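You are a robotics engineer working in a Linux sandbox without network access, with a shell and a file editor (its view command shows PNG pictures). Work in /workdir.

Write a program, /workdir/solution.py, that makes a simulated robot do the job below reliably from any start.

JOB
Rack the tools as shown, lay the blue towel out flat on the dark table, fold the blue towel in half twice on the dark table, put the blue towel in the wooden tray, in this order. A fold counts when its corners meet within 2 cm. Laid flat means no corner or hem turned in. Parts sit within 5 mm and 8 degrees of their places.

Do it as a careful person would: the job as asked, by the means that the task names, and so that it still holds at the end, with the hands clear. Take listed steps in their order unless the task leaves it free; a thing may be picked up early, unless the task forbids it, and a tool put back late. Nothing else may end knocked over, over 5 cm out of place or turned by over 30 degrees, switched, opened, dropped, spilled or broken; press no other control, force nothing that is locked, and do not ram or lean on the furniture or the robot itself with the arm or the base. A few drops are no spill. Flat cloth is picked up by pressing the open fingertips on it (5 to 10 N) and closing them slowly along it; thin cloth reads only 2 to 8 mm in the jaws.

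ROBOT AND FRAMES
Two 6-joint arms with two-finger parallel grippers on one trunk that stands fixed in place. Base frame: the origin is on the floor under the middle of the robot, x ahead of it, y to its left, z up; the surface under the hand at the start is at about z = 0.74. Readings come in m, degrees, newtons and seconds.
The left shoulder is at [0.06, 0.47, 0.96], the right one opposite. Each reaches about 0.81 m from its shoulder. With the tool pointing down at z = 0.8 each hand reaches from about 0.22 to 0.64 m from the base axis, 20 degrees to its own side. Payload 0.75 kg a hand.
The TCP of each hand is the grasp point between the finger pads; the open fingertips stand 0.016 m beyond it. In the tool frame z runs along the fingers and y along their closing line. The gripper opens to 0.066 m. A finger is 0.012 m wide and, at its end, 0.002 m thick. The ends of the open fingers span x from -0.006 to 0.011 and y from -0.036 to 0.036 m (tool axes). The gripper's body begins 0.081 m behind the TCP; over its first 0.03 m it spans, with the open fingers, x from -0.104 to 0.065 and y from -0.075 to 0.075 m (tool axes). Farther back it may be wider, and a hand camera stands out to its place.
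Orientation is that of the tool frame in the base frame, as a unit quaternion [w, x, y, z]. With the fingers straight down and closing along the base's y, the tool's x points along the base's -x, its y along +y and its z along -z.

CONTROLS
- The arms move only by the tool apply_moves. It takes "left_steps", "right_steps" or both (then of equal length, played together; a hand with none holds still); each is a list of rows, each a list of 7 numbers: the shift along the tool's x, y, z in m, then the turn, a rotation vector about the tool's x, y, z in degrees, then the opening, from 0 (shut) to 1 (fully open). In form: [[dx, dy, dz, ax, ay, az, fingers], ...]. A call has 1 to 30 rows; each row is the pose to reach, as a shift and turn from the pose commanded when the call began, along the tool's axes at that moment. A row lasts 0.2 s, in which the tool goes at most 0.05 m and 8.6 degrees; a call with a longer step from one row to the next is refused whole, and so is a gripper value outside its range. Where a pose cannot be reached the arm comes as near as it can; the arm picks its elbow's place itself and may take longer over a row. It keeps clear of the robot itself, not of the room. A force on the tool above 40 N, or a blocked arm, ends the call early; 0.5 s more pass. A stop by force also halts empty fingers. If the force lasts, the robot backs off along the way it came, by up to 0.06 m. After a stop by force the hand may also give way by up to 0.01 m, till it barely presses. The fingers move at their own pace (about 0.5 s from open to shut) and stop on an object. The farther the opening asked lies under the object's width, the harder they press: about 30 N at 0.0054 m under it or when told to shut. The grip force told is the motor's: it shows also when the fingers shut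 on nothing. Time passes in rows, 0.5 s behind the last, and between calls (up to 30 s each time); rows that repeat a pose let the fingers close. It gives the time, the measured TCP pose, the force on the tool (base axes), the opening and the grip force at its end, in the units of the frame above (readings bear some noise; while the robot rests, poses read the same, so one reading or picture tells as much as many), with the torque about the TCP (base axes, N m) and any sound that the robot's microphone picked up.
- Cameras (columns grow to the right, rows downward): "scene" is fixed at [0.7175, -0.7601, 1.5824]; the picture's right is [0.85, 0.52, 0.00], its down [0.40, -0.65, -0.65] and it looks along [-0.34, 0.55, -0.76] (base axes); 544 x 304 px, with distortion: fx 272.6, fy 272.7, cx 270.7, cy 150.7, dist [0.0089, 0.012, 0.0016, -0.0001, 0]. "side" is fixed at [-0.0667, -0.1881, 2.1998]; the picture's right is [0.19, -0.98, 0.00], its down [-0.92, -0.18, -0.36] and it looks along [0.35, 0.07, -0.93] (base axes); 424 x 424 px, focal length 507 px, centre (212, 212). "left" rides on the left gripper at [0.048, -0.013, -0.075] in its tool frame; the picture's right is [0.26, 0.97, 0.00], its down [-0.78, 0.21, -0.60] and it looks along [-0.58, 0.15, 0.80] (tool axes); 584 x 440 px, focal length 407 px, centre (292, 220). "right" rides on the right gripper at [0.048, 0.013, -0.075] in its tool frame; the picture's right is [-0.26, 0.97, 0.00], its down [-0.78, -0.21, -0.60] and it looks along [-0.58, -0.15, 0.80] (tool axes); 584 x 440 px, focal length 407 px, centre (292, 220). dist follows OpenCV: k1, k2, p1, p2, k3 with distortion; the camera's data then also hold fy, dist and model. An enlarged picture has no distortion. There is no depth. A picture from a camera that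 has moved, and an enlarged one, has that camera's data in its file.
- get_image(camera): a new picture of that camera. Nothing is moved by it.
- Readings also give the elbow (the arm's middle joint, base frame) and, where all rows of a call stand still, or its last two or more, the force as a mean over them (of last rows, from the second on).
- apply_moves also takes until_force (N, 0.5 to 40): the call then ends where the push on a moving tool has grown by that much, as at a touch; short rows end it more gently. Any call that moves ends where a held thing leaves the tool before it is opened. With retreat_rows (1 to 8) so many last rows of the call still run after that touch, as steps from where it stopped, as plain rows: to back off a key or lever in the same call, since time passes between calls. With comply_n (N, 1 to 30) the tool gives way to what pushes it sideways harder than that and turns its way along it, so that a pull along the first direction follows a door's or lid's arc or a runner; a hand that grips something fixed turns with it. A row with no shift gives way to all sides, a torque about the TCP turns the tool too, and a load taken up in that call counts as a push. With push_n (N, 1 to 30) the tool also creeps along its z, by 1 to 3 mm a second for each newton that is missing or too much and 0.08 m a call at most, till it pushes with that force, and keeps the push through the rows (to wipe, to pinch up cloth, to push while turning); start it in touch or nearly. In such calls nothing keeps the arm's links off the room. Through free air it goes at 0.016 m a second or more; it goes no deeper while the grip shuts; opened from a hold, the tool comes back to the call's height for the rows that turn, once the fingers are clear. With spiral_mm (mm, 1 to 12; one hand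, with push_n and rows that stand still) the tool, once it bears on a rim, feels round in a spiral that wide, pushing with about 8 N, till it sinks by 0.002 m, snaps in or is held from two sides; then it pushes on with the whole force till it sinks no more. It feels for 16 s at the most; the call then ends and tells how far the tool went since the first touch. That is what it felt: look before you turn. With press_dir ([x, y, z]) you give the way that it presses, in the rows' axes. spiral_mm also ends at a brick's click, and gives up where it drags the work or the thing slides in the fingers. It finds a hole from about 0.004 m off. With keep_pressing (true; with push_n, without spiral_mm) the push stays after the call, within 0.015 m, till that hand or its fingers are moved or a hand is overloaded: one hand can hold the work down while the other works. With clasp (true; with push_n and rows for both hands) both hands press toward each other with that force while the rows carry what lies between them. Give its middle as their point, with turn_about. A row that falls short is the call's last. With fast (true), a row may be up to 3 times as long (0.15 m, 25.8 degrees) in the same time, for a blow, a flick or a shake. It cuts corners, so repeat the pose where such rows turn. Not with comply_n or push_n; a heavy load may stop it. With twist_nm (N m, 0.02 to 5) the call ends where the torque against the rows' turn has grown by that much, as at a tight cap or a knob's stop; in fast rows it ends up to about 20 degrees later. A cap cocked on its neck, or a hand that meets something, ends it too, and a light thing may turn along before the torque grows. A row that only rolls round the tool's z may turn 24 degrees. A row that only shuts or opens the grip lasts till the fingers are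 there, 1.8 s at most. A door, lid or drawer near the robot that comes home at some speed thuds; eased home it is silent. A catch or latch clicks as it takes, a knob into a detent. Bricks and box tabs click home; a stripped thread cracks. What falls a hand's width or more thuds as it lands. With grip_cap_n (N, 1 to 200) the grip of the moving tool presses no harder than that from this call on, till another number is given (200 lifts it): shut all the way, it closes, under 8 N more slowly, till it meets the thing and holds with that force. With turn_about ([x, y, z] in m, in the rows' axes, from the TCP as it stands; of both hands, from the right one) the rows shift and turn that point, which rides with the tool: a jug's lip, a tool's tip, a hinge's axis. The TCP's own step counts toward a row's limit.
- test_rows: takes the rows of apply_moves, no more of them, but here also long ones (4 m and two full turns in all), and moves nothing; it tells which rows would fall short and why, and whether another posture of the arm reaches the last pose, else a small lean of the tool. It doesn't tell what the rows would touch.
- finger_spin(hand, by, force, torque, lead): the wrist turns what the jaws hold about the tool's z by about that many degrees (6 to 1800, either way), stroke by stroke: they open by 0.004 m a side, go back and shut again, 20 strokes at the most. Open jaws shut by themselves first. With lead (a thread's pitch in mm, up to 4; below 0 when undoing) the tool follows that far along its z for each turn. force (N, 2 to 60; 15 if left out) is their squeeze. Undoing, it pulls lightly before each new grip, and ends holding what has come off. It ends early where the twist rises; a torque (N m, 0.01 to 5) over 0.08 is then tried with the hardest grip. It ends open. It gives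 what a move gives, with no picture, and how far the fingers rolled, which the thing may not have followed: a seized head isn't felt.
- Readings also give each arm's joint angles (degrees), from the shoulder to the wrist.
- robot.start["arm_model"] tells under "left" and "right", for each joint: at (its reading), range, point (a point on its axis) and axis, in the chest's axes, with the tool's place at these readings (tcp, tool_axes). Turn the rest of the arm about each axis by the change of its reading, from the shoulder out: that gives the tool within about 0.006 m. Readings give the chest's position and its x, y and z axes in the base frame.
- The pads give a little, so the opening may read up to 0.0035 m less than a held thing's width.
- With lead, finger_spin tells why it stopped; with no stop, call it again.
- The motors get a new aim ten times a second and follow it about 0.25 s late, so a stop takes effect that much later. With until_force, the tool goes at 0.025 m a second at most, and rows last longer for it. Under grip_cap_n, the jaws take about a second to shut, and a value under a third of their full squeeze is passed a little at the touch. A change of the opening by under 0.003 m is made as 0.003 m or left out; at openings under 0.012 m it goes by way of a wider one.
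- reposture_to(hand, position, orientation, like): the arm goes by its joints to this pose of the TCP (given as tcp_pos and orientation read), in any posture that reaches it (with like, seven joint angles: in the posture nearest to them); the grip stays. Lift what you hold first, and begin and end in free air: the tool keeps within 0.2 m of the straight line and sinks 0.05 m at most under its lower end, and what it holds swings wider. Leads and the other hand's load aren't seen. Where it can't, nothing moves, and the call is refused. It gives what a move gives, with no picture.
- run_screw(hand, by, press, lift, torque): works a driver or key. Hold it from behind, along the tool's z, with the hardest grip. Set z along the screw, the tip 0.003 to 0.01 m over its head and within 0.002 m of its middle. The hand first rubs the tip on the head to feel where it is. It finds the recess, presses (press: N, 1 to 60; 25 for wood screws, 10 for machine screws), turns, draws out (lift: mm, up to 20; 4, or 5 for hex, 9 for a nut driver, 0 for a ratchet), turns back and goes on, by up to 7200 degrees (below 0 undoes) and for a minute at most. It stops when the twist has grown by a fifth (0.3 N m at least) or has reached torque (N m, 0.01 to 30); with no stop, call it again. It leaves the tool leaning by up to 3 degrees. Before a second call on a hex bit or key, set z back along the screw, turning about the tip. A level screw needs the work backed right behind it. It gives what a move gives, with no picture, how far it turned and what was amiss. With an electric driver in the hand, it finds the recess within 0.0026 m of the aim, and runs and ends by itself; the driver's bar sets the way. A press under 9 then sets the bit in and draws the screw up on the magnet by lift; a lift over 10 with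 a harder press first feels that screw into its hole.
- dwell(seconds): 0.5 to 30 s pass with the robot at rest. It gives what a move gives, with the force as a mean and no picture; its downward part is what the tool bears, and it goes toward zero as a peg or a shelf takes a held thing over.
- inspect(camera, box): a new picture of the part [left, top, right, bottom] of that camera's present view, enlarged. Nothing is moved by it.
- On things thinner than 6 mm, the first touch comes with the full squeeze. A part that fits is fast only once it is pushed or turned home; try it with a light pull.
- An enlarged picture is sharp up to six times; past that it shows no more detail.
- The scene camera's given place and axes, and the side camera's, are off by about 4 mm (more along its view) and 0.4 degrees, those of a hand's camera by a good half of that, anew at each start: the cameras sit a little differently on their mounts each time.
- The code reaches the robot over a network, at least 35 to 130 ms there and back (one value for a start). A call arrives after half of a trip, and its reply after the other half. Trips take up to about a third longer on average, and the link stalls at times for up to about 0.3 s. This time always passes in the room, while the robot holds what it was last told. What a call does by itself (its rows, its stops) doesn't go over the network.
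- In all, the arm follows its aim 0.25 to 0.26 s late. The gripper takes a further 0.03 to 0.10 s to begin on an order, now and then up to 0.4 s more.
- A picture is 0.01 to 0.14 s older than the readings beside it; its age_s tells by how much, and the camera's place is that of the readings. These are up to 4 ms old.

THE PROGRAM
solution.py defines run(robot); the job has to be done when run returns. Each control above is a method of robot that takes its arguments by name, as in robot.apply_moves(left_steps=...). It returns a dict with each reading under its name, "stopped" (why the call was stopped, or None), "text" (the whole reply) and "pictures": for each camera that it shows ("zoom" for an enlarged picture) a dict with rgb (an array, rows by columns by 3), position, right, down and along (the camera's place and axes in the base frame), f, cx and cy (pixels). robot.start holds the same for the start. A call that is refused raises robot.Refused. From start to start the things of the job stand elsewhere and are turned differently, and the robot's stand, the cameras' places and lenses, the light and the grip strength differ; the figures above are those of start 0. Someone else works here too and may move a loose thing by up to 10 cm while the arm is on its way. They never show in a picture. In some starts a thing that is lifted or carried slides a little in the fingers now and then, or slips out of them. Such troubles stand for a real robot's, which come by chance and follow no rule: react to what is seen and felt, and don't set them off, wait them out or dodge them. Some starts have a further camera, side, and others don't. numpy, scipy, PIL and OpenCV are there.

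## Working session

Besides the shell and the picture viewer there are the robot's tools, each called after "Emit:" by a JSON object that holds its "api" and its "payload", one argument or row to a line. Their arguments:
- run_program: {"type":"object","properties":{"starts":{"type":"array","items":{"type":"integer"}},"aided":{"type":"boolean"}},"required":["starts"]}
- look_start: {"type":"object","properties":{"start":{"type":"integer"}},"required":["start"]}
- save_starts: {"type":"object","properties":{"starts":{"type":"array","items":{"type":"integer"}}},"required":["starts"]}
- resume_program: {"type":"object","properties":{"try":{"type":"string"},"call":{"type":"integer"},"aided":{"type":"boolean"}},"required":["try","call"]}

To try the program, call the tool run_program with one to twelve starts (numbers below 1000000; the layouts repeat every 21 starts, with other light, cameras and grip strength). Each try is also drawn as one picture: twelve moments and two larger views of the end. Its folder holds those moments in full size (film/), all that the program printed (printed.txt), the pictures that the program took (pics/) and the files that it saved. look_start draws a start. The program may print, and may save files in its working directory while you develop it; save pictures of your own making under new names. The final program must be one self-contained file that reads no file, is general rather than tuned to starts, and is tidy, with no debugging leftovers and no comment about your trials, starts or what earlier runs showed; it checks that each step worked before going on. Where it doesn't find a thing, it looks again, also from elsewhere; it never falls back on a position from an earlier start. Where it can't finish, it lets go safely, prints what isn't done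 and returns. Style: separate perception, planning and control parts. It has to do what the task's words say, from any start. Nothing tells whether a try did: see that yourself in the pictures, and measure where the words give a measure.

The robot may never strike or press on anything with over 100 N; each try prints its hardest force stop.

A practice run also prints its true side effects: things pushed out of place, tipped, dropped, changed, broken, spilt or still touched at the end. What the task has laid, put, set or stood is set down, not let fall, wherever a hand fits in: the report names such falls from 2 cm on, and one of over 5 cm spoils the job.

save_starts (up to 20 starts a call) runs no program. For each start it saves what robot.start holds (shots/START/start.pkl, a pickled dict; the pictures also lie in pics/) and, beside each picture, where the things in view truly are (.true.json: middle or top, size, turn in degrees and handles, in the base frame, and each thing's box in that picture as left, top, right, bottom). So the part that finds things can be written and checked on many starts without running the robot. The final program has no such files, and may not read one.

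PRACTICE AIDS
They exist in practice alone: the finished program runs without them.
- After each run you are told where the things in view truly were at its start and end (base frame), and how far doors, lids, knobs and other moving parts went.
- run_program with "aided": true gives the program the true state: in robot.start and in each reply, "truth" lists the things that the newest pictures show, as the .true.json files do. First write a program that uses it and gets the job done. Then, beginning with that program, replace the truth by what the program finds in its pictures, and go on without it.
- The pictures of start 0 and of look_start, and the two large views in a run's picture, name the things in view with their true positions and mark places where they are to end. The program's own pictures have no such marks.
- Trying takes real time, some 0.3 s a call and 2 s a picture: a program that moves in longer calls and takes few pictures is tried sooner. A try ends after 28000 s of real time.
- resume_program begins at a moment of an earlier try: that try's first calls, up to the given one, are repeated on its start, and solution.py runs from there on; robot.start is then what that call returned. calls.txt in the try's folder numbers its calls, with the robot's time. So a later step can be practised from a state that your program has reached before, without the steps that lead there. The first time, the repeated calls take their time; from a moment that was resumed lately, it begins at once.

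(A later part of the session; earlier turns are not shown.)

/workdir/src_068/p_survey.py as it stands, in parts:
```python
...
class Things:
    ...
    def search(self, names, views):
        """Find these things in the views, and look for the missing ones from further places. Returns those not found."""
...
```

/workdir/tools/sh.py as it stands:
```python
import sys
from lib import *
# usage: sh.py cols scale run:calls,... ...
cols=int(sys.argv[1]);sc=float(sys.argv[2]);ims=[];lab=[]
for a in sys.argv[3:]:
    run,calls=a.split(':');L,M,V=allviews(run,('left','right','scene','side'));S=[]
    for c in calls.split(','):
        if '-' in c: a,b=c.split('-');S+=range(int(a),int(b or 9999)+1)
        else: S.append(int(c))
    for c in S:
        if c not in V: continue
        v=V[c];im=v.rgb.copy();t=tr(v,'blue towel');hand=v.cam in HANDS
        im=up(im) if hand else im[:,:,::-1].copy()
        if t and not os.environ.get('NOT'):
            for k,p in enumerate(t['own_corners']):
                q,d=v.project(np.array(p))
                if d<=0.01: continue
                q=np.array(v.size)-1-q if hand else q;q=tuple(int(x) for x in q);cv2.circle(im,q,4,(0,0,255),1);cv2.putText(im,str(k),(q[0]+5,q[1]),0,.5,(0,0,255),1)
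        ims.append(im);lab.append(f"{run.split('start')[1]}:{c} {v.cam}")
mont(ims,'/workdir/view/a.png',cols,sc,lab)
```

View /workdir/view/a.png

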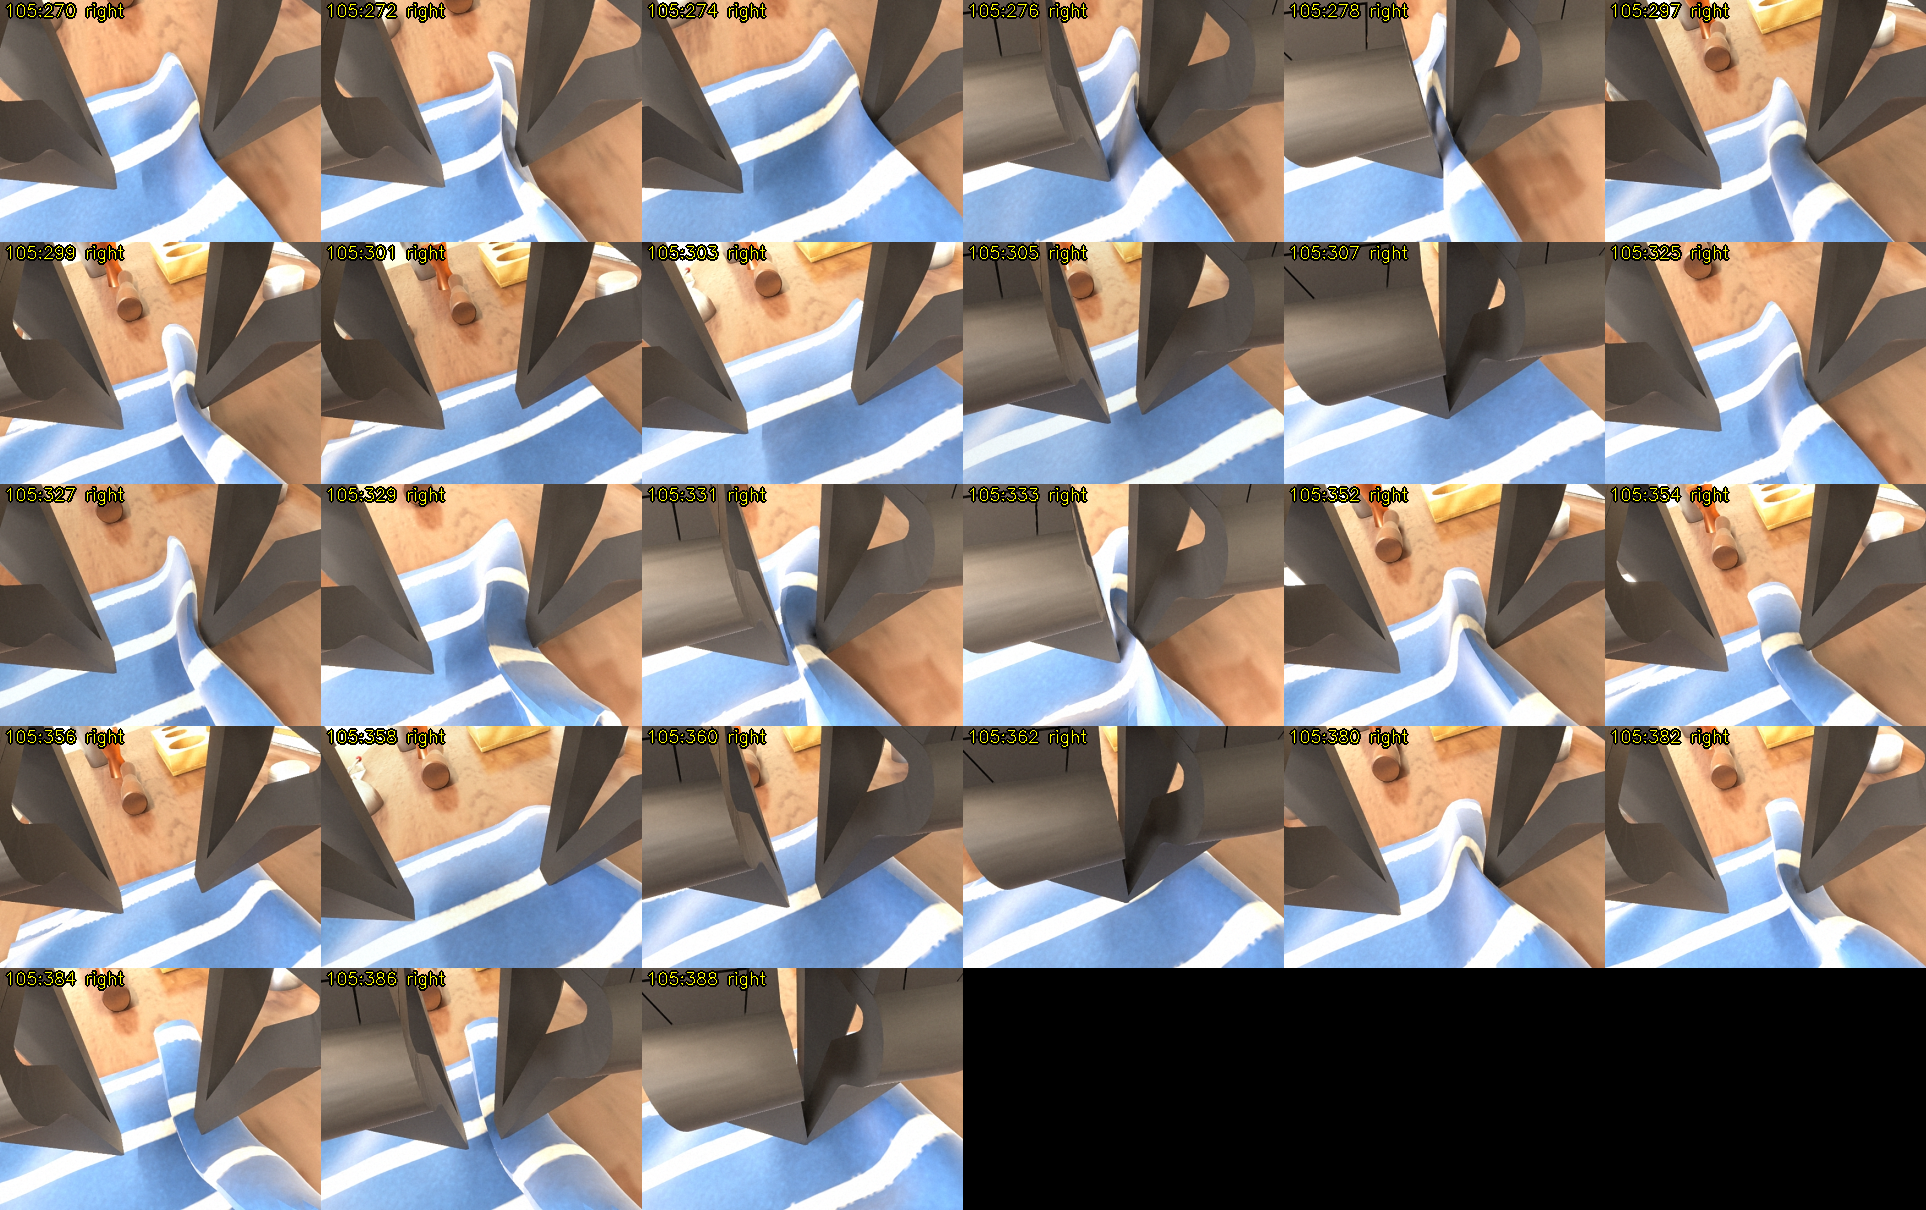

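```bash
cd /workdir; python - <<'EOF'
import re,glob,collections
one=[];far=[];near=[]
for f in sorted(glob.glob('runs/06[89]_*/o.txt')):
    L=open(f).read().split('\n');mode=None
    for l in L:
        if ' stripe ' in l: mode='f1'
        elif ' surface ' in l: mode='far'
        elif ' pinched ' in l and mode:
            r=re.findall(r'(\d+\.\d)/(\d+)',l);(one if mode=='f1' else far).extend((float(a),int(b)) for a,b in r);mode=None
        elif ' ridge ' in l: near.append(f[5:8]+f[14:17]+' '+' '.join(re.findall(r'\d+\.\d/\d+',l)))
print('f1',sorted(one));print('far',sorted(far));print(*near,sep=' | ')
EOF
```

```text
f1 [(1.8, 16), (2.3, 28), (2.3, 33), (2.3, 33), (2.4, 15), (2.4, 26), (2.4, 27), (2.4, 29), (2.4, 33), (2.4, 33), (2.5, 14), (2.5, 15), (2.5, 15), (2.5, 16), (2.5, 16), (2.5, 17), (2.5, 24), (2.5, 25), (2.5, 26), (2.5, 26), (2.5, 26), (2.6, 11), (2.6, 14), (2.6, 14), (2.6, 14), (2.6, 14), (2.6, 15), (2.6, 15), (2.6, 15), (2.6, 19), (2.6, 23), (2.6, 26), (2.6, 32), (2.7, 12), (2.7, 12), (2.7, 12), (2.7, 12), (2.7, 13), (2.7, 15), (2.7, 15), (2.7, 15), (2.7, 15), (2.7, 17), (2.7, 19), (2.8, 9), (2.9, 8)]
far [(0.0, 12), (2.1, 26), (2.7, 29), (2.8, 14), (2.9, 16), (2.9, 33), (3.0, 27), (3.1, 13), (3.1, 24), (3.6, 14), (3.6, 27), (4.0, 16), (4.1, 14), (4.6, 14), (4.9, 15)]
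068101 3.8/14 5.1/18 | 068102 5.7/13 3.5/15 | 068103 9.3/15 2.3/16 | 068104 4.0/16 6.1/16 | 068105 4.9/33 4.9/14 | 068105 5.2/15 3.5/17 | 068107 0.0/10 2.9/12 | 068107 2.3/12 2.9/13 | 068107 2.5/13 2.9/13 | 068108 3.6/13 5.8/18 | 068110 4.6/14 3.0/15 | 068111 4.2/17 6.0/14 | 069100 5.4/17 2.8/13 | 069102 5.5/14 4.6/14 | 069105 4.1/18 3.8/13 | 069109 2.2/15 2.7/18 | 069109 2.2/15 1.5/18 | 069109 2.2/15 1.9/17 | 069110 4.6/28 3.4/15
```

```bash
cd /workdir/tools; rm -f ../view/a.png; NOT=1 python sh.py 5 .6 069_start105:404-414,431-441,485-495,570-580 069_start102:398-408,538-548 069_start110:440-450
```

```text
(no output)
```

View /workdir/view/a.png

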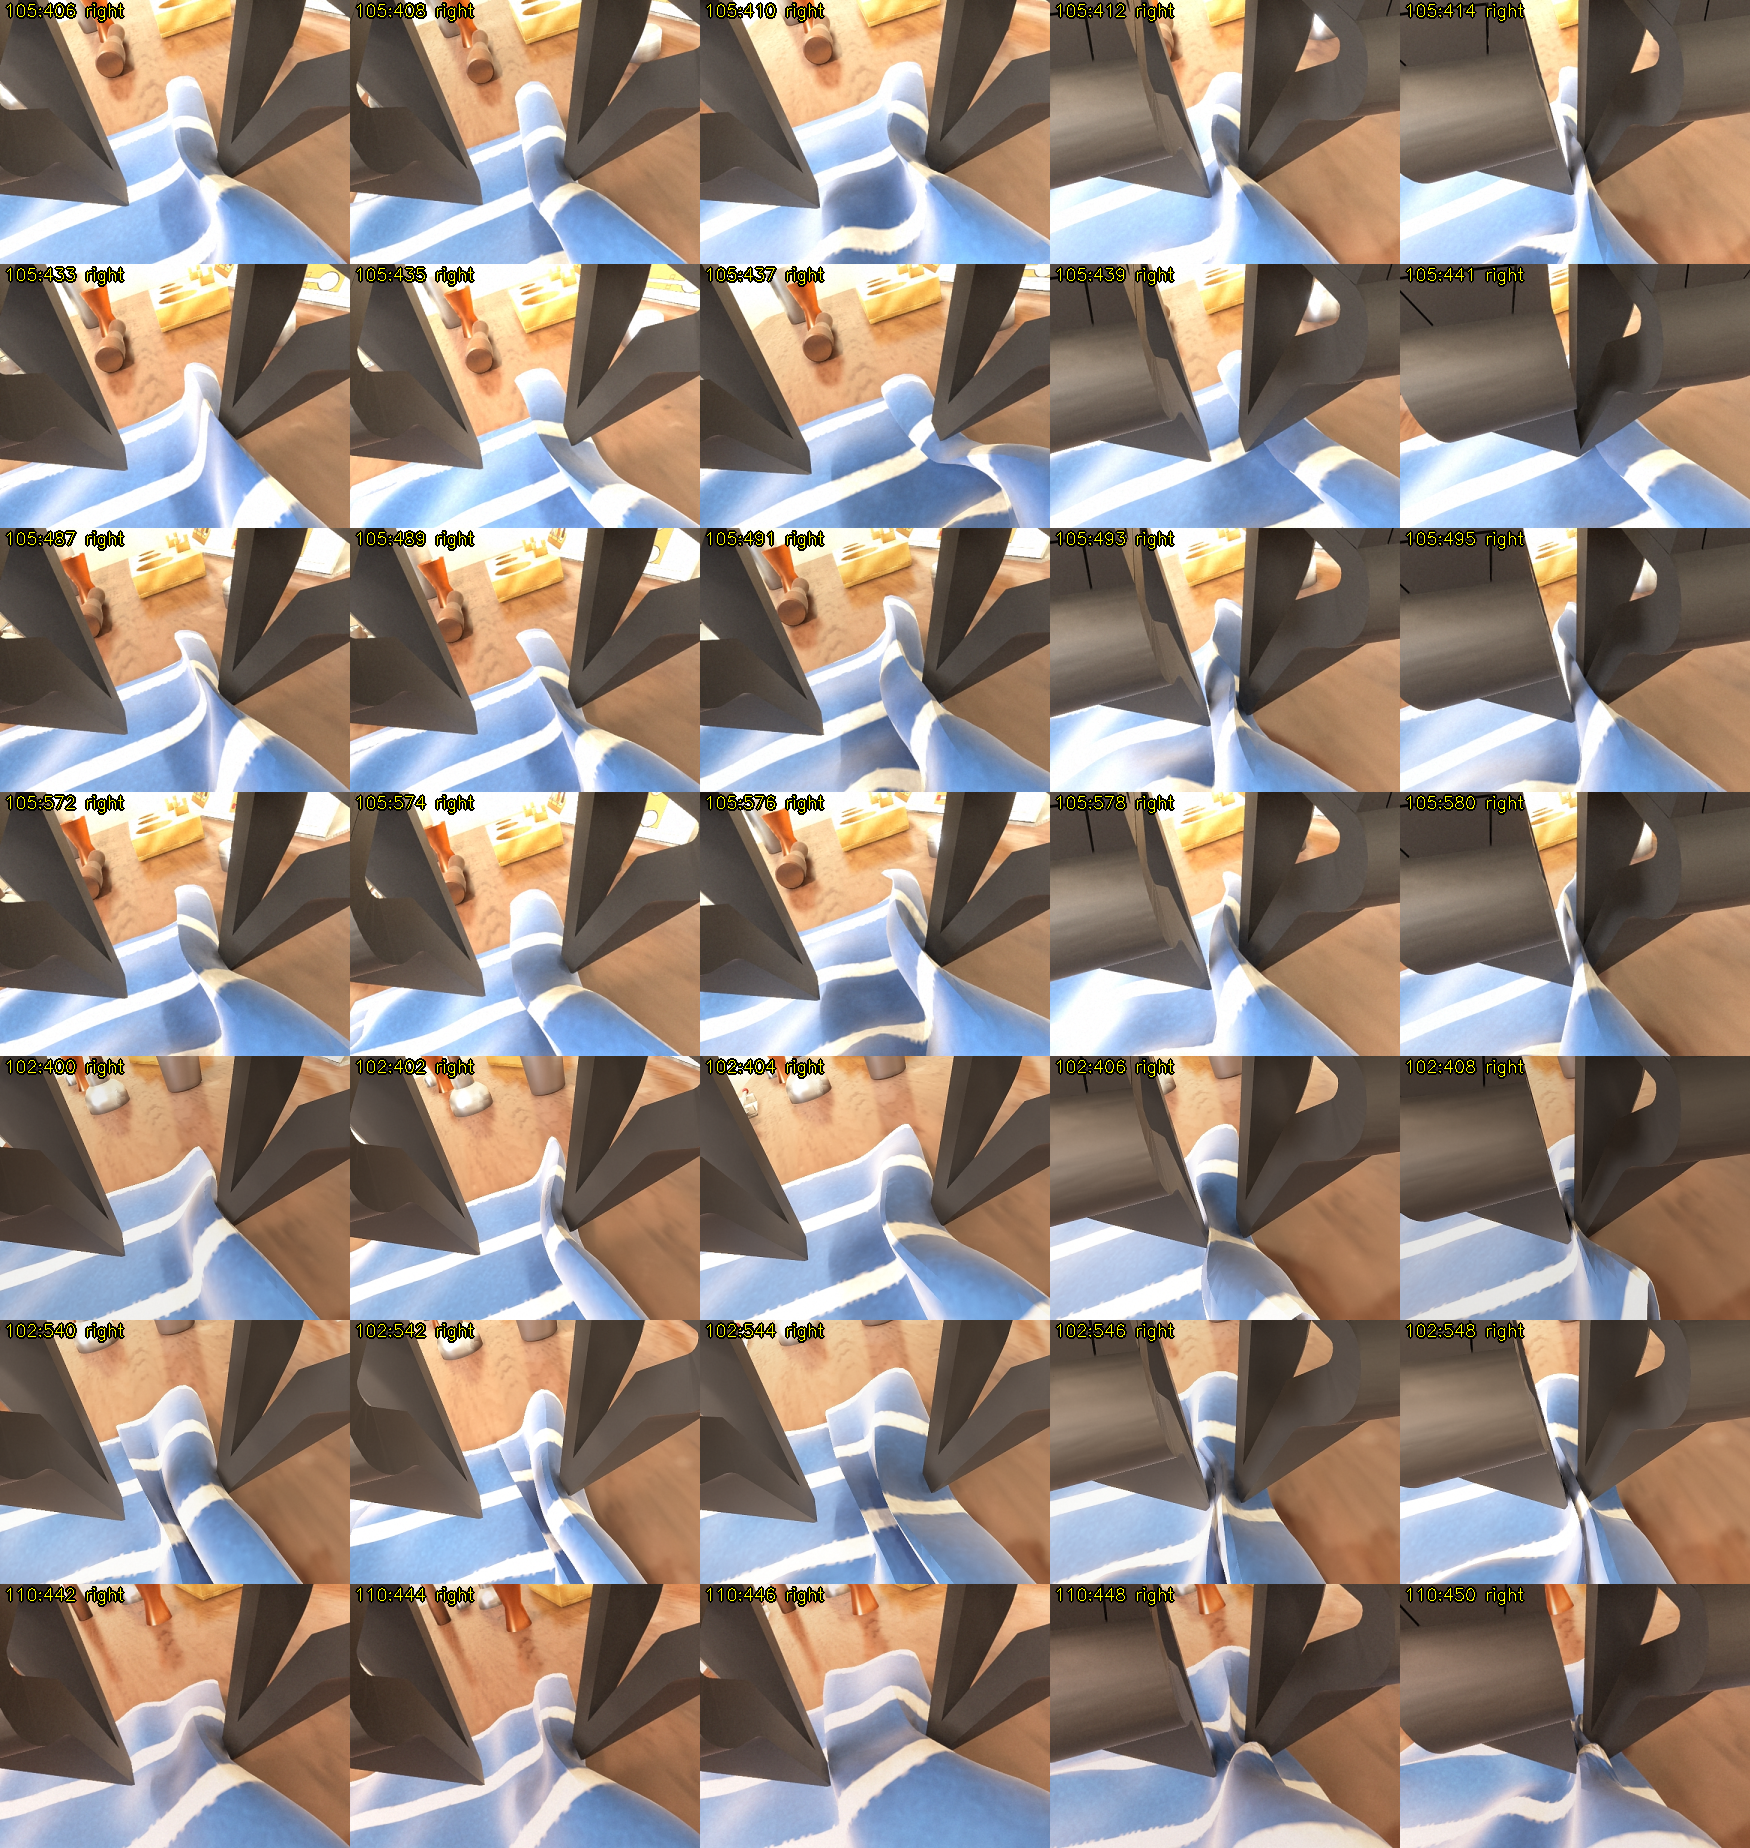

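```bash
cd /workdir; diff <(grep -A16 "def lay_forward" src_068/r_towel.py) <(grep -A18 "def lay_forward" src/r_towel.py) | cut -c1-170; python - <<'EOF'
import re,glob,numpy as np
def C(l): return np.array([[int(x) for x in m.split()] for m in re.findall(r'\[ *(-?\d+ +-?\d+ +\d+)\]',l)][:4])
for f in sorted(glob.glob('runs/06[89]_*/o.txt')):
    L=open(f).read().split('\n');st=[];flat=None
    for i,l in enumerate(L):
        if ' stripe ' in l: st.append(l.split()[-2][:6])
        if ' MAP ' in l:
            last=l
        if ' FLAT' in l: flat=re.search(r'un ([\d.]+)',last).group(1)
        if ' STAGE 2 ' in l and st:
            c=C(last);o=[]
            for s in (c[np.argsort(c[:,1])[:2]],c[np.argsort(c[:,1])[2:]]):
                s=s[np.argsort(s[:,2])];o.append('top-bot %4d %4d dz %d'%(*(s[1]-s[0])[:2],s[1,2]-s[0,2]))
            print(f[5:8],f[14:17],'un',flat,*o,re.search(r'STAGE (.*?) D01',l).group(1),st);st=[]
EOF
```

```text
1,4c1,8
<     def lay_forward(self, hang, end, back=0.0):
<         """Let the cloth down before the table, so much farther back, and draw it over the edge till the hands are at the end."""
<         start, height = np.array([BEFORE_TABLE - back, end[1]]), min(hang.drop - 0.05, end[0] - BEFORE_TABLE - 0.11)
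<         self.bring(hang, (start + 2.0 * back * AHEAD, hang.drop + 0.08), speed=0.15, hold=3)
---
>     def lay_forward(self, hang, end, back=0.01, dip=0.05):
>         """Let the cloth down before the table, so much farther back and so far below its top, and draw it over the edge to the end.
> 
>         It has to hang still first, since a corner that swings onto the table's top gets tucked under.
>         """
>         start, height = np.array([BEFORE_TABLE - back, end[1]]), min(hang.drop - dip, end[0] - BEFORE_TABLE - 0.10)
>         self.bring(hang, (start + 0.025 * AHEAD, hang.drop + 0.075), speed=0.15, hold=2)
>         self.bring(hang, (start, hang.drop + 0.055), speed=0.05, hold=5)
6,8c10,12
<         if back:
<             self.bring(hang, (start, hang.drop + 0.03), hold=1)
<         self.bring(hang, (start, height), (end - (height + 0.025) * AHEAD, height))
---
>         self.bring(hang, (start, height), speed=0.09)
>         note('dipped', corners_now(self))  #DEV
>         self.bring(hang, (end - (height + 0.025) * AHEAD, height))
16,17d19
<         places = {hand: (corner - [0.02, 0.035 * SIDE[hand]], LEFTWARD, 0.0, 0.0, 45.0, False, onward) for hand, corner in corners.items()}
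<         targets = self.hover(self.plan(places), 0.02)
068 100 un 0.50 top-bot    0    2 dz 2 top-bot   -3    0 dz 1 2 0 [0.378 0.156] misfit 0.0166 ['-0.004', '-0.003']
068 101 un 0.50 top-bot   -3   -1 dz 1 top-bot   -6   -6 dz 3 2 2 [0.3791 0.1513] misfit 0.0137 ['-0.003', '-0.002']
068 102 un 0.74 top-bot   -4    0 dz 1 top-bot    3   -8 dz 14 2 0 [0.3765 0.1539] misfit 0.0174 ['-0.001', '-0.002']
068 102 un 0.68 top-bot   -1   -1 dz 1 top-bot    3   -8 dz 14 2 2 [0.378  0.1455] misfit 0.0081 ['-0.004', '-0.002']
068 103 un 0.62 top-bot  -21   12 dz 0 top-bot    0   10 dz 2 2 2 [0.3825 0.1455] misfit 0.0134 ['-0.003', '-0.006']
068 104 un 0.72 top-bot   -3    1 dz 4 top-bot   -4    0 dz 2 2 0 [0.3825 0.1569] misfit 0.0180 ['-0.005', '-0.002']
068 104 un 0.70 top-bot    0    3 dz 7 top-bot    1   -2 dz 2 2 2 [0.381 0.15 ] misfit 0.0138 ['0.0060', '0.0050']
068 105 un 0.97 top-bot   -1    3 dz 1 top-bot   -6    2 dz 6 2 2 [0.378  0.1515] misfit 0.0138 ['-0.002', '-0.004']
068 105 un 0.72 top-bot    5   10 dz 13 top-bot   -2   -2 dz 4 2 2 [0.3794 0.1448] misfit 0.0095 ['0.0040', '0.0045']
068 106 un 0.74 top-bot   -2    4 dz 2 top-bot   -5    3 dz 2 2 0 [0.378  0.1568] misfit 0.0194 ['-0.005', '-0.003']
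068 107 un 0.52 top-bot   -5    4 dz 7 top-bot   -1   -1 dz 2 2 2 [0.3795 0.144 ] misfit 0.0087 ['0.0050', '0.0040']
068 108 un 0.67 top-bot   -2    2 dz 1 top-bot   -5    3 dz 1 2 2 [0.3796 0.1478] misfit 0.0103 ['0.0025', '0.0055']
068 109 un 0.71 top-bot   -3   -2 dz 1 top-bot   -1   -2 dz 3 2 0 [0.378 0.153] misfit 0.0153 ['-0.003', '-0.004']
068 110 un 0.43 top-bot   -3    1 dz 1 top-bot   -3    2 dz 2 2 2 [0.3795 0.1508] misfit 0.0120 ['-0.003', '-0.004']
068 111 un 0.54 top-bot    3    9 dz 13 top-bot   -1    2 dz 2 2 0 [0.3801 0.1543] misfit 0.0183 ['-0.005', '-0.002']
068 111 un 0.82 top-bot   -1    6 dz 4 top-bot    0    0 dz 2 2 2 [0.3812 0.1515] misfit 0.0166 ['-0.005', '-0.008']
069 100 un 0.46 top-bot    0    1 dz 6 top-bot   -1   -2 dz 6 2 2 [0.38   0.1465] misfit 0.0098 ['0.0040', '0.0045']
069 102 un 0.89 top-bot   -2    4 dz 1 top-bot   -4    2 dz 2 2 2 [0.3766 0.147 ] misfit 0.0122 ['0.0045', '0.0060']
069 105 un 0.43 top-bot   -2   -2 dz 5 top-bot   20    3 dz 0 2 2 [0.3794 0.1558] misfit 0.0168 ['-0.005', '-0.004']
069 109 un 0.54 top-bot   19   -3 dz 3 top-bot   -2   -8 dz 1 2 2 [0.3704 0.1509] misfit 0.0201 ['0.0045', '0.0040']
069 110 un 0.81 top-bot   -1   -1 dz 2 top-bot    2    5 dz 1 2 2 [0.3795 0.1463] misfit 0.0113 ['0.0050', '0.0070']
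```

```bash
cd /workdir; cat src/e_towel_sight.py
```

```text
# ======================================================================================
# Perception: the towel
# ======================================================================================

TOWEL_LONG, TOWEL_SHORT = 0.365, 0.265
TOWEL_DIAGONAL = float(np.hypot(TOWEL_LONG, TOWEL_SHORT))
FLAT_SIZE = np.array([0.379, 0.279])  # of the flat towel's outline in a map
FOLDED_SIZES = {1: np.array([0.379, 0.143]), 2: np.array([0.191, 0.143])}  # likewise, after so many true folds
FOLDED_SPARE = {1: np.array([0.012, 0.018]), 2: np.array([0.015, 0.013])}  # by how much these may be exceeded
CLOTH_Z = TABLE_Z + 0.002
ROUGH = 2.0  # the flaw of a hem's end that is no true corner


def disc(radius):
    return cv2.getStructuringElement(cv2.MORPH_ELLIPSE, (2 * int(round(radius)) + 1,) * 2)


def largest_part(mask):
    labels, count = ndimage.label(mask)
    return labels == 1 + np.argmax(np.bincount(labels.ravel())[1:]) if count else mask > 0


def warmth(view):
    """Logarithm of red over blue at each pixel."""
    rgb = cv2.GaussianBlur(view.rgb.astype(np.float32), (0, 0), 0.6) + 8.0
    return np.log(rgb[..., 0] / rgb[..., 2])


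def blue_part(view):
    rgb = cv2.GaussianBlur(view.rgb.astype(np.float32), (0, 0), 1.0)
    blue = (warmth(view) < -0.1) & (rgb[..., 2] > rgb[..., 1]) & (rgb[..., 2] > 35)
    return cv2.morphologyEx(blue.astype(np.uint8), cv2.MORPH_OPEN, disc(1))


def cloth_part(view, distance):
    """Pixels of the towel where it lies about so far off against the table, and how white each pixel is (0 to 1)."""
    per_metre = view.K[0, 0] / distance
    blue, warm = blue_part(view), warmth(view)
    body = cv2.morphologyEx(blue, cv2.MORPH_CLOSE, disc(0.008 * per_metre))
    near = cv2.dilate(body, disc(0.010 * per_metre))
    stripes = (cv2.erode(body - blue, disc(1)) & view.clear) > 0
    ground = ((cv2.dilate(near, disc(0.015 * per_metre)) - near) & view.clear) > 0
    if stripes.sum() < 20 or ground.sum() < 20:
        return body, np.zeros_like(warm)
    white = np.median(warm[stripes])
    pale = warm < (white + np.median(warm[ground])) / 2
    darkest = cv2.erode(cv2.GaussianBlur(warm, (0, 0), 1.0), disc(0.009 * per_metre))
    return (cv2.morphologyEx(body | (near & pale), cv2.MORPH_OPEN, disc(1)),
            np.clip((warm - darkest) / np.maximum(white - darkest, 0.08), 0.0, 1.0))


def way_to_stripe(views, place, way):
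    """How far along the way from this place the nearest white stripe lies; None if none shows."""
    steps = np.arange(-0.05, 0.05, 0.0005)
    spots = at_height(place + steps[:, None, None] * way + np.linspace(-0.008, 0.012, 6)[:, None] * across(way), CLOTH_Z)
    view = max(views, key=lambda v: v.sees(spots).mean())
    profile = view.sample(warmth(view), view.project(spots)[0]).mean(1)
    ridge = ndimage.gaussian_filter1d(profile, 5.0) - ndimage.gaussian_filter1d(profile, 25.0)
    best = np.argmax(ridge * (np.abs(steps) < 0.021))
    return steps[best] if view.sees(spots[max(best - 20, 0):best + 20]).mean() > 0.9 and abs(steps[best]) < 0.02 else None


def way_to_edge(view, place, way, z):
    """How far along the way from this place the cloth ends; None if the view does not show that."""
    steps = np.arange(-0.02, 0.02, 0.0005)
    spots = at_height(place + steps[:, None, None] * way + np.linspace(-0.03, 0.03, 13)[:, None] * across(way), z)
    cloth = view.sample(cloth_part(view, length(view.pose.p - spots[0, 0]))[0].astype(np.float32), view.project(spots)[0])
    shown = view.sees(spots).all(0) & (cloth[0] > 0.5) & (cloth[-1] < 0.5)
    return steps[0] + 0.0005 * np.median(cloth[:, shown].sum(0)) if shown.sum() >= 3 else None


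Tip = namedtuple("Tip", "place inward angle")
Corner = namedtuple("Corner", "place inward long_edge flaw")
Hem = namedtuple("Hem", "ends length")
Rectangle = namedtuple("Rectangle", "centre axes size")


class TowelMap:
    """The towel's outline on the table, from one or more views."""

    def __init__(self, views, z=CLOTH_Z, chart=Chart((0.20, -0.90), (1.0, 0.55), 0.0015)):
        self.views, self.chart = views, chart
        votes, weights = np.zeros((2,) + chart.shape, np.float32)
        self.whiteness, best = np.zeros((2,) + chart.shape, np.float32)
        places = chart.places()
        for view in views:
            height = view.pose.p[2] - z
            weight = view.coverage(chart, z, 0.5) * (height ** 2 / (height ** 2 + length(places - view.pose.p[:2]) ** 2)) ** 4
            cloth, whiteness = cloth_part(view, 1.15 * height)
            votes += weight * view.flatten(cloth * 255, chart, z) / 255.0
            self.whiteness[weight > best] = view.flatten(whiteness, chart, z)[weight > best]
            best = np.maximum(best, weight)
            weights += weight
        self.seen = weights > 0
        self.mask = ndimage.binary_fill_holes(largest_part(votes > 0.55 * weights))
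        self.area = self.mask.sum() * chart.step ** 2
        self.found = self.area > 0.001
        if self.found:
            contour = max(cv2.findContours(self.mask.astype(np.uint8), cv2.RETR_EXTERNAL, cv2.CHAIN_APPROX_NONE)[0], key=len)
            self.outline = chart.place(contour[:, 0, ::-1])
            self.centre = places[self.mask].mean(0)

    def unseen_rim(self):
        """Places next to the outline that no view shows."""
        rim = cv2.dilate(self.mask.astype(np.uint8), disc(5)) > 0
        return self.chart.place(np.argwhere(rim & ~self.seen))

    def around(self, places, radius=0.03):
        """Within the radius of each place: the share of cloth, the way toward it and the share that is seen."""
        offsets = (np.argwhere(disc(8)) - 8) * radius / 8
        spots = np.asarray(places)[..., None, :] + offsets
        cloth = self.chart.sample(self.mask, spots)
        return cloth.mean(-1), unit(cloth @ offsets), self.chart.sample(self.seen, spots).mean(-1)

    def tips(self):
        """The pointed places of the outline that are in full view, sharpest first."""
        share, inward, seen = self.around(self.outline)
        share = ndimage.gaussian_filter1d(share, 1.5, mode="wrap")
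        peaks = (share == ndimage.minimum_filter1d(share, int(0.04 / self.chart.step), mode="wrap")) & (share < 0.42) & (seen > 0.8)
        return sorted((Tip(self.outline[i], inward[i], 360.0 * share[i]) for i in np.flatnonzero(peaks)), key=lambda c: c.angle)

    def tip_near(self, place, reach):
        return min((c for c in self.tips() if length(c.place - place) < reach), key=lambda c: length(c.place - place), default=None)

    def stripes_near(self, place):
        """The direction of the stripes on the cloth round this place."""
        chart = Chart.around(place, 0.045, 0.001)
        inside = cv2.erode((self.chart.sample(self.mask, chart.places()) > 0.9).astype(np.uint8), disc(3))
        total = 0j
        for view in self.views:
            shade = cv2.GaussianBlur(view.flatten(warmth(view), chart, CLOTH_Z), (0, 0), 1.0)
            slope = np.gradient(shade, axis=0) + 1j * np.gradient(shade, axis=1)
            total += (slope ** 2)[(inside & cv2.erode(view.coverage(chart).astype(np.uint8), disc(3))) > 0].sum()
        return across(direction(np.degrees(np.angle(total)) / 2))

    def corner(self, tip):
        """The tip as a corner of the towel. Its flaw is under 1 if it looks like a true one that lies flat."""
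        first = np.argmin(length(self.outline - tip.place))
        middles, edges, crooked = [], [], []
        for step in (1, -1):
            run = self.outline[(first + step * np.arange(45)) % len(self.outline)]
            run = run[np.abs(length(run - tip.place) - 0.029) < 0.021]
            if len(run) < 5:
                return Corner(tip.place, tip.inward, across(tip.inward), np.inf)
            middles.append(run.mean(0))
            edge = np.linalg.svd(run - middles[-1])[2][0]
            edges.append(edge * np.sign(edge @ (middles[-1] - tip.place)))
            crooked.append(np.std(run @ across(edge)))
        normals = across(np.array(edges))
        meeting = np.linalg.lstsq(normals, (normals * middles).sum(1), rcond=None)[0]
        stripes = self.stripes_near(tip.place + 0.035 * tip.inward)
        skew = np.abs(normals @ stripes)
        flaws = (abs(edges[0] @ edges[1]) / 0.3, skew.min() / 0.25, length(meeting - tip.place) / 0.008, max(crooked) / 0.0018)
        return Corner(meeting if flaws[2] < 1 else tip.place, unit(edges[0] + edges[1]), edges[np.argmin(skew)], max(flaws))

    def corners(self):
        return [self.corner(tip) for tip in self.tips()]

    def stripes_follow(self, start, end):
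        """The share of this line on which the stripes run along it."""
        chart = Chart(np.minimum(start, end) - 0.04, np.maximum(start, end) + 0.04, 0.002)
        shade = ndimage.gaussian_filter(self.chart.sample(self.whiteness, chart.places()), 1.0)
        slope = (np.gradient(shade, axis=0) + 1j * np.gradient(shade, axis=1)) / complex(*across(unit(end - start)))
        grain = ndimage.gaussian_filter(slope ** 2 * ndimage.binary_erosion(self.chart.sample(self.mask, chart.places()) > 0.5, disc(2)), 5.0)
        return np.mean(chart.sample(np.cos(np.angle(grain)) * (grain != 0), np.linspace(start, end, 20)) > 0.7)

    def rough_end(self, tip, way, inward):
        """A corner that stands for this crumpled tip, where a long edge ends that runs this way with the cloth inward of it."""
        along, depth = np.array([way, inward]) @ (self.outline - tip).T
        beside = depth[(np.abs(along + 0.022) < 0.006) & (np.abs(depth) < 0.05)]
        return Corner(tip + inward * (beside.min() - 0.004 if len(beside) else 0.0), unit(inward - way), -way, ROUGH)

    def hems_from_corners(self):
        """Long edges that lie uppermost all the way from a true corner to another tip."""
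        hems = []
        for corner, end in permutations(self.corners(), 2):
            way, span = unit(end.place - corner.place), length(end.place - corner.place)
            if corner.flaw <= min(1.6, end.flaw) and 0.27 < span < TOWEL_LONG + 0.03 and corner.long_edge @ way > 0.9:
                inward = across(way) * np.sign(across(way) @ corner.inward)
                if self.stripes_follow(corner.place + 0.035 * (inward + way), end.place + 0.025 * inward - 0.08 * way) > 0.6:
                    true = end.flaw < 1.3 and end.long_edge @ way < -0.9 and end.inward @ inward > 0
                    hems.append(Hem([corner, end if true else self.rough_end(end.place, way, inward)], span))
        return hems

    def hems_on_outline(self):
        """The stretches of the outline where a long edge lies open: a stripe runs along it at a set depth."""
        rim = ndimage.gaussian_filter1d(self.outline, 2.0, axis=0, mode="wrap")
        along = unit(np.roll(rim, -5, 0) - np.roll(rim, 5, 0))
        inward = across(along) * np.sign(self.chart.sample(self.mask, rim + 0.006 * across(along)).mean() - 0.5)
        depths = np.arange(0.001, 0.028, 0.001)
        white = self.chart.sample(self.whiteness, rim[:, None] + depths[:, None] * inward[:, None]) > 0.5
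        deepest = (white * depths).max(1)
        corners = [c for c in self.corners() if c.flaw < 1.3]
        hems = []
        for low, high in ((0.0015, 0.008), (0.0095, 0.018)):
            good = ndimage.median_filter((deepest > low) & (deepest < high), 25, mode="wrap")
            order = np.roll(np.arange(len(rim)), -np.argmin(good))
            for (part,) in ndimage.find_objects(ndimage.label(good[order])[0]):
                run = order[part]
                if len(run) < 60:
                    continue
                ends = []
                for piece in (run[:24], run[:-25:-1]):
                    edge = unit(rim[piece[-1]] - rim[piece[6]])
                    rough = Corner(rim[piece[0]], unit(edge + unit(inward[piece[6:]].mean(0))), edge, ROUGH)
                    ends.append(next((c for c in corners if length(c.place - rough.place) < 0.035 and c.long_edge @ edge > 0.9), rough))
                line = np.concatenate([[ends[0].place], rim[run[20:-20:10]], [ends[1].place]])
                hems.append(Hem(ends, length(np.diff(line, axis=0)).sum()))
        return hems

    def gaps(self, places):
        """How far these places are from the outline."""
        return length(np.asarray(places)[..., None, :] - self.outline).min(-1)

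    def misfit(self, size):
        """How far the outline is from being a rectangle of this size, the longer side first."""
        box = self.rectangle()
        return max(np.abs(box.size - size).max(), self.gaps(box.centre + (square_rim(21) * box.size) @ box.axes).max())

    def share(self):
        """How much of the flat towel's area shows."""
        return self.area / FLAT_SIZE.prod()

    def unevenness(self):
        """Under 1 if the whole towel shows, with straight edges and four square corners."""
        return max((1.0 - self.share()) / 0.045, self.misfit(FLAT_SIZE) / 0.0155)

    def is_folded(self, times, leeway):
        """Whether the outline is that of the towel folded so many times with its corners on each other."""
        excess = self.rectangle().size - FOLDED_SIZES[times]
        return (excess < FOLDED_SPARE[times] + leeway).all() and self.misfit(FOLDED_SIZES[times]) < 0.023 + leeway

    def lies_in(self, box):
        return (np.abs((self.outline - box.centre) @ box.axes.T) < box.size / 2 + 0.004).all()

    def outer_corner(self, way):
        return self.outline[np.argmax(self.outline @ way)]

    def middle_line(self, place, way):
        """The middle of the cloth on the line through this place."""
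        steps = np.arange(-0.25, 0.25, 0.001)
        line = place + steps[:, None] * way
        cloth = self.chart.sample(self.mask, line[:, None] + np.linspace(-0.015, 0.015, 7)[:, None] * across(way)).mean(1)
        return cloth @ line / cloth.sum()

    def edge_from(self, place, way):
        """Where the cloth ends on the way from this place."""
        steps = np.arange(0.0005, 0.1, 0.001)
        return place + way * 0.001 * self.chart.sample(self.mask, place + steps[:, None] * way).sum()

    def middle_from_stripe(self, way):
        """How far along the way the towel's middle line lies from the stripe next to it."""
        found = [way_to_stripe(self.views, self.middle_line(self.centre + side * across(way), way), way) for side in np.linspace(-0.1, 0.1, 7)]
        return np.clip(-np.median([step for step in found if step is not None] or 0.0), -0.004, 0.004)

    def rectangle(self):
        """The smallest rectangle round the outline; its first axis is the longer one."""
        centre, size, angle = cv2.minAreaRect(self.outline.astype(np.float32))
        if size[0] < size[1]:
            size, angle = size[::-1], angle + 90.0
        return Rectangle(np.array(centre), turn(2, angle)[:2, :2].T, np.array(size))
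```

```bash
cd /workdir; for r in 069_start105 069_start109 068_start103 068_start102 068_start111; do echo == $r; grep -B1 -A9 -m1 " FLAT" runs/$r/o.txt | grep "MAP\|hung\|dipped\|down" | sed 's/share.*un/un/; s/open.*//' | cut -c1-150; done
```

```text
== 069_start105
[156 262s] MAP 4 un 0.43 [0.3793 0.2809] [np.float64(0.4), np.float64(0.5), np.float64(0.4), np.float64(0.4)] [256  52 741] [531  53 745] [ 532 -322  
[171 283s] hung [207  57 774] [227  54 795] [ 211 -314  780] [ 206 -316  781] 
[173 285s] dipped [210  60 682] [229  57 708] [ 212 -310  678] [ 207 -313  678] 
[177 290s] down [302  61 741] [321  64 741] [ 287 -310  741] [ 285 -313  746] 
[187 304s] MAP 3 un 10.95 [0.3794 0.1558] [np.float64(0.5), np.float64(0.9), np.float64(0.3), np.float64(0.9)] [301  61 741] [321  64 741] [ 288 -310 
== 069_start109
[250 428s] MAP 3 un 0.54 [0.3762 0.2804] [np.float64(0.9), np.float64(0.3), np.float64(0.5), np.float64(0.3)] [ 524 -153  743] [ 251 -143  743] [259 2
[265 449s] hung [ 184 -153  788] [ 176 -150  806] [204 211 778] [217 216 782] 
[267 451s] dipped [ 180 -153  691] [ 171 -150  712] [204 209 678] [216 215 683] 
[271 456s] down [ 294 -142  762] [ 312 -145  764] [288 213 742] [290 221 741] 
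[281 472s] MAP 3 un 11.44 [0.3704 0.1509] [np.float64(1.6), np.float64(0.5), np.float64(0.2), np.float64(0.6), np.float64(4.4)] [ 293 -142  760] [ 312
== 068_start103
[550 850s] MAP 3 un 0.62 [0.378  0.2805] [np.float64(0.8), np.float64(0.4), np.float64(0.4), np.float64(0.5)] [265 115 741] [539 111 749] [ 539 -260  
[564 869s] hung [215 116 796] [249 101 799] [ 236 -267  830] [ 223 -252  806] 
[568 875s] down [293 121 744] [293 111 741] [ 311 -264  741] [ 289 -251  741] 
[578 893s] MAP 3 un 11.28 [0.3825 0.1455] [np.float64(0.3), np.float64(0.5), np.float64(0.4), np.float64(1.3)] [293 121 743] [293 111 741] [ 309 -263 
== 068_start102
[369 490s] MAP 3 un 0.74 [0.3788 0.2798] [np.float64(0.7), np.float64(0.4), np.float64(0.5)] [ 268 -190  741] [ 532 -193  760] [554 172 741] [289 178 
[383 510s] hung [ 219 -204  798] [ 242 -194  803] [227 174 799] [210 164 806] 
[387 516s] down [ 296 -202  744] [ 301 -202  742] [300 175 741] [304 167 755] 
[397 531s] MAP 3 un 11.27 [0.3765 0.1539] [np.float64(0.4), np.float64(0.4), np.float64(0.4), np.float64(0.3), np.float64(3.3)] [ 296 -202  743] [ 300
== 068_start111
[399 548s] MAP 4 un 0.54 [0.3783 0.2783] [np.float64(0.5), np.float64(0.2), np.float64(0.3), np.float64(0.3)] [271 240 741] [543 238 747] [ 540 -137  
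[413 567s] hung [212 246 806] [217 237 805] [ 215 -137  797] [ 205 -126  799] 
[417 573s] down [291 242 743] [292 240 741] [ 291 -138  741] [ 295 -130  752] 
[427 590s] MAP 3 un 11.28 [0.3801 0.1543] [np.float64(0.8), np.float64(0.4), np.float64(0.3), np.float64(0.3), np.float64(4.1)] [292 242 743] [293 240
```

```bash
cd /workdir; for r in 069_start105 069_start109 068_start103 068_start110 068_start108 069_start102; do grep -A8 -m1 " FLAT" runs/$r/o.txt | grep "pinched\|pressed" | cut -c1-170; done; a=""; for r in 069_start105 069_start109 068_start103 068_start110 068_start108 069_start102; do n=$(grep -A8 -m1 " FLAT" runs/$r/o.txt | grep -m1 pinched | sed 's/^\[\([0-9]*\) .*/\1/'); a="$a $r:$((n-7))-$((n+2))"; done; cd tools; rm -f ../view/a.png; NOT=1 python sh.py 4 .7 $a
```

```text
[163 271s] pressed [ 0.0015 -0.0008 -0.0008] left pos [394.4  23.7 756.8] lag [-0.8  0.1  3. ] F [-1.1  1.   6.7] w 0.056 0.1
[163 271s] pressed [ 0.0004  0.0005 -0.0004] right pos [ 397.3 -295.9  757.6] lag [-0.4 -2.7  3. ] F [-1.6 -1.7 12.7] w 0.056 1.4
[164 274s] pinched left 2.6/32 right 2.6/26
[257 437s] pressed [ 0.0005  0.0002 -0.0008] left pos [395.3 197.6 757.2] lag [-1.7  0.7  3. ] F [-2.3  1.6 10.4] w 0.0563 1.1
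[257 437s] pressed [ 0.0021  0.0027 -0.0015] right pos [ 391.6 -117.7  756.1] lag [-0.5 -2.9  3.3] F [-2.7 -3.3  7.7] w 0.0563 0.4
[258 440s] pinched left 2.4/33 right 2.7/12
[557 859s] pressed [ 0.0025 -0.0033 -0.001 ] left pos [403.7  85.7 757. ] lag [-2.   4.4  2.9] F [-4.4  5.1  7.4] w 0.0562 0.5
[557 859s] pressed [0.0027 0.0012 0.    ] right pos [ 409.5 -231.8  758. ] lag [-1.9 -3.8  2.9] F [-4.2 -3.8 10. ] w 0.0562 0.7
[558 862s] pinched left 2.5/26 right 2.7/19
[374 476s] pressed [ 0.0016 -0.0004 -0.0007] left pos [400.2 134.5 757.3] lag [0.9 2.3 3. ] F [-1.2  1.3  8.7] w 0.0562 0.2
[374 476s] pressed [ 0.0027  0.0014 -0.0002] right pos [ 411.7 -187.5  757.8] lag [-3.5 -2.4  2.9] F [-4.3 -3.4  8.8] w 0.0562 0.6
[375 480s] pinched left 2.7/15 right 2.7/15
[389 519s] pressed [ 0.0018 -0.0008  0.    ] left pos [404.4 216.2 758. ] lag [-3.4  3.5  2.9] F [-5.   4.  10.5] w 0.056 1.3
[389 519s] pressed [ 0.0011  0.0008 -0.0008] right pos [ 396.9 -105.3  757.2] lag [ 0.4 -1.4  3. ] F [-0.6 -1.2  8.7] w 0.0562 0.2
[390 522s] pinched left 2.5/26 right 2.3/33
[291 491s] pressed [ 0.0017 -0.0049  0.0003] left pos [405.  102.1 758.3] lag [-0.5  3.4  3. ] F [-4.8  5.6  8.5] w 0.0561 0.5
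[291 491s] pressed [ 0.0035  0.0036 -0.0003] right pos [ 407.4 -205.4  757.7] lag [-2.1 -2.9  2.9] F [-4.2 -3.4  9.2] w 0.0563 1.0
[292 494s] pinched left 2.6/15 right 2.4/15
```

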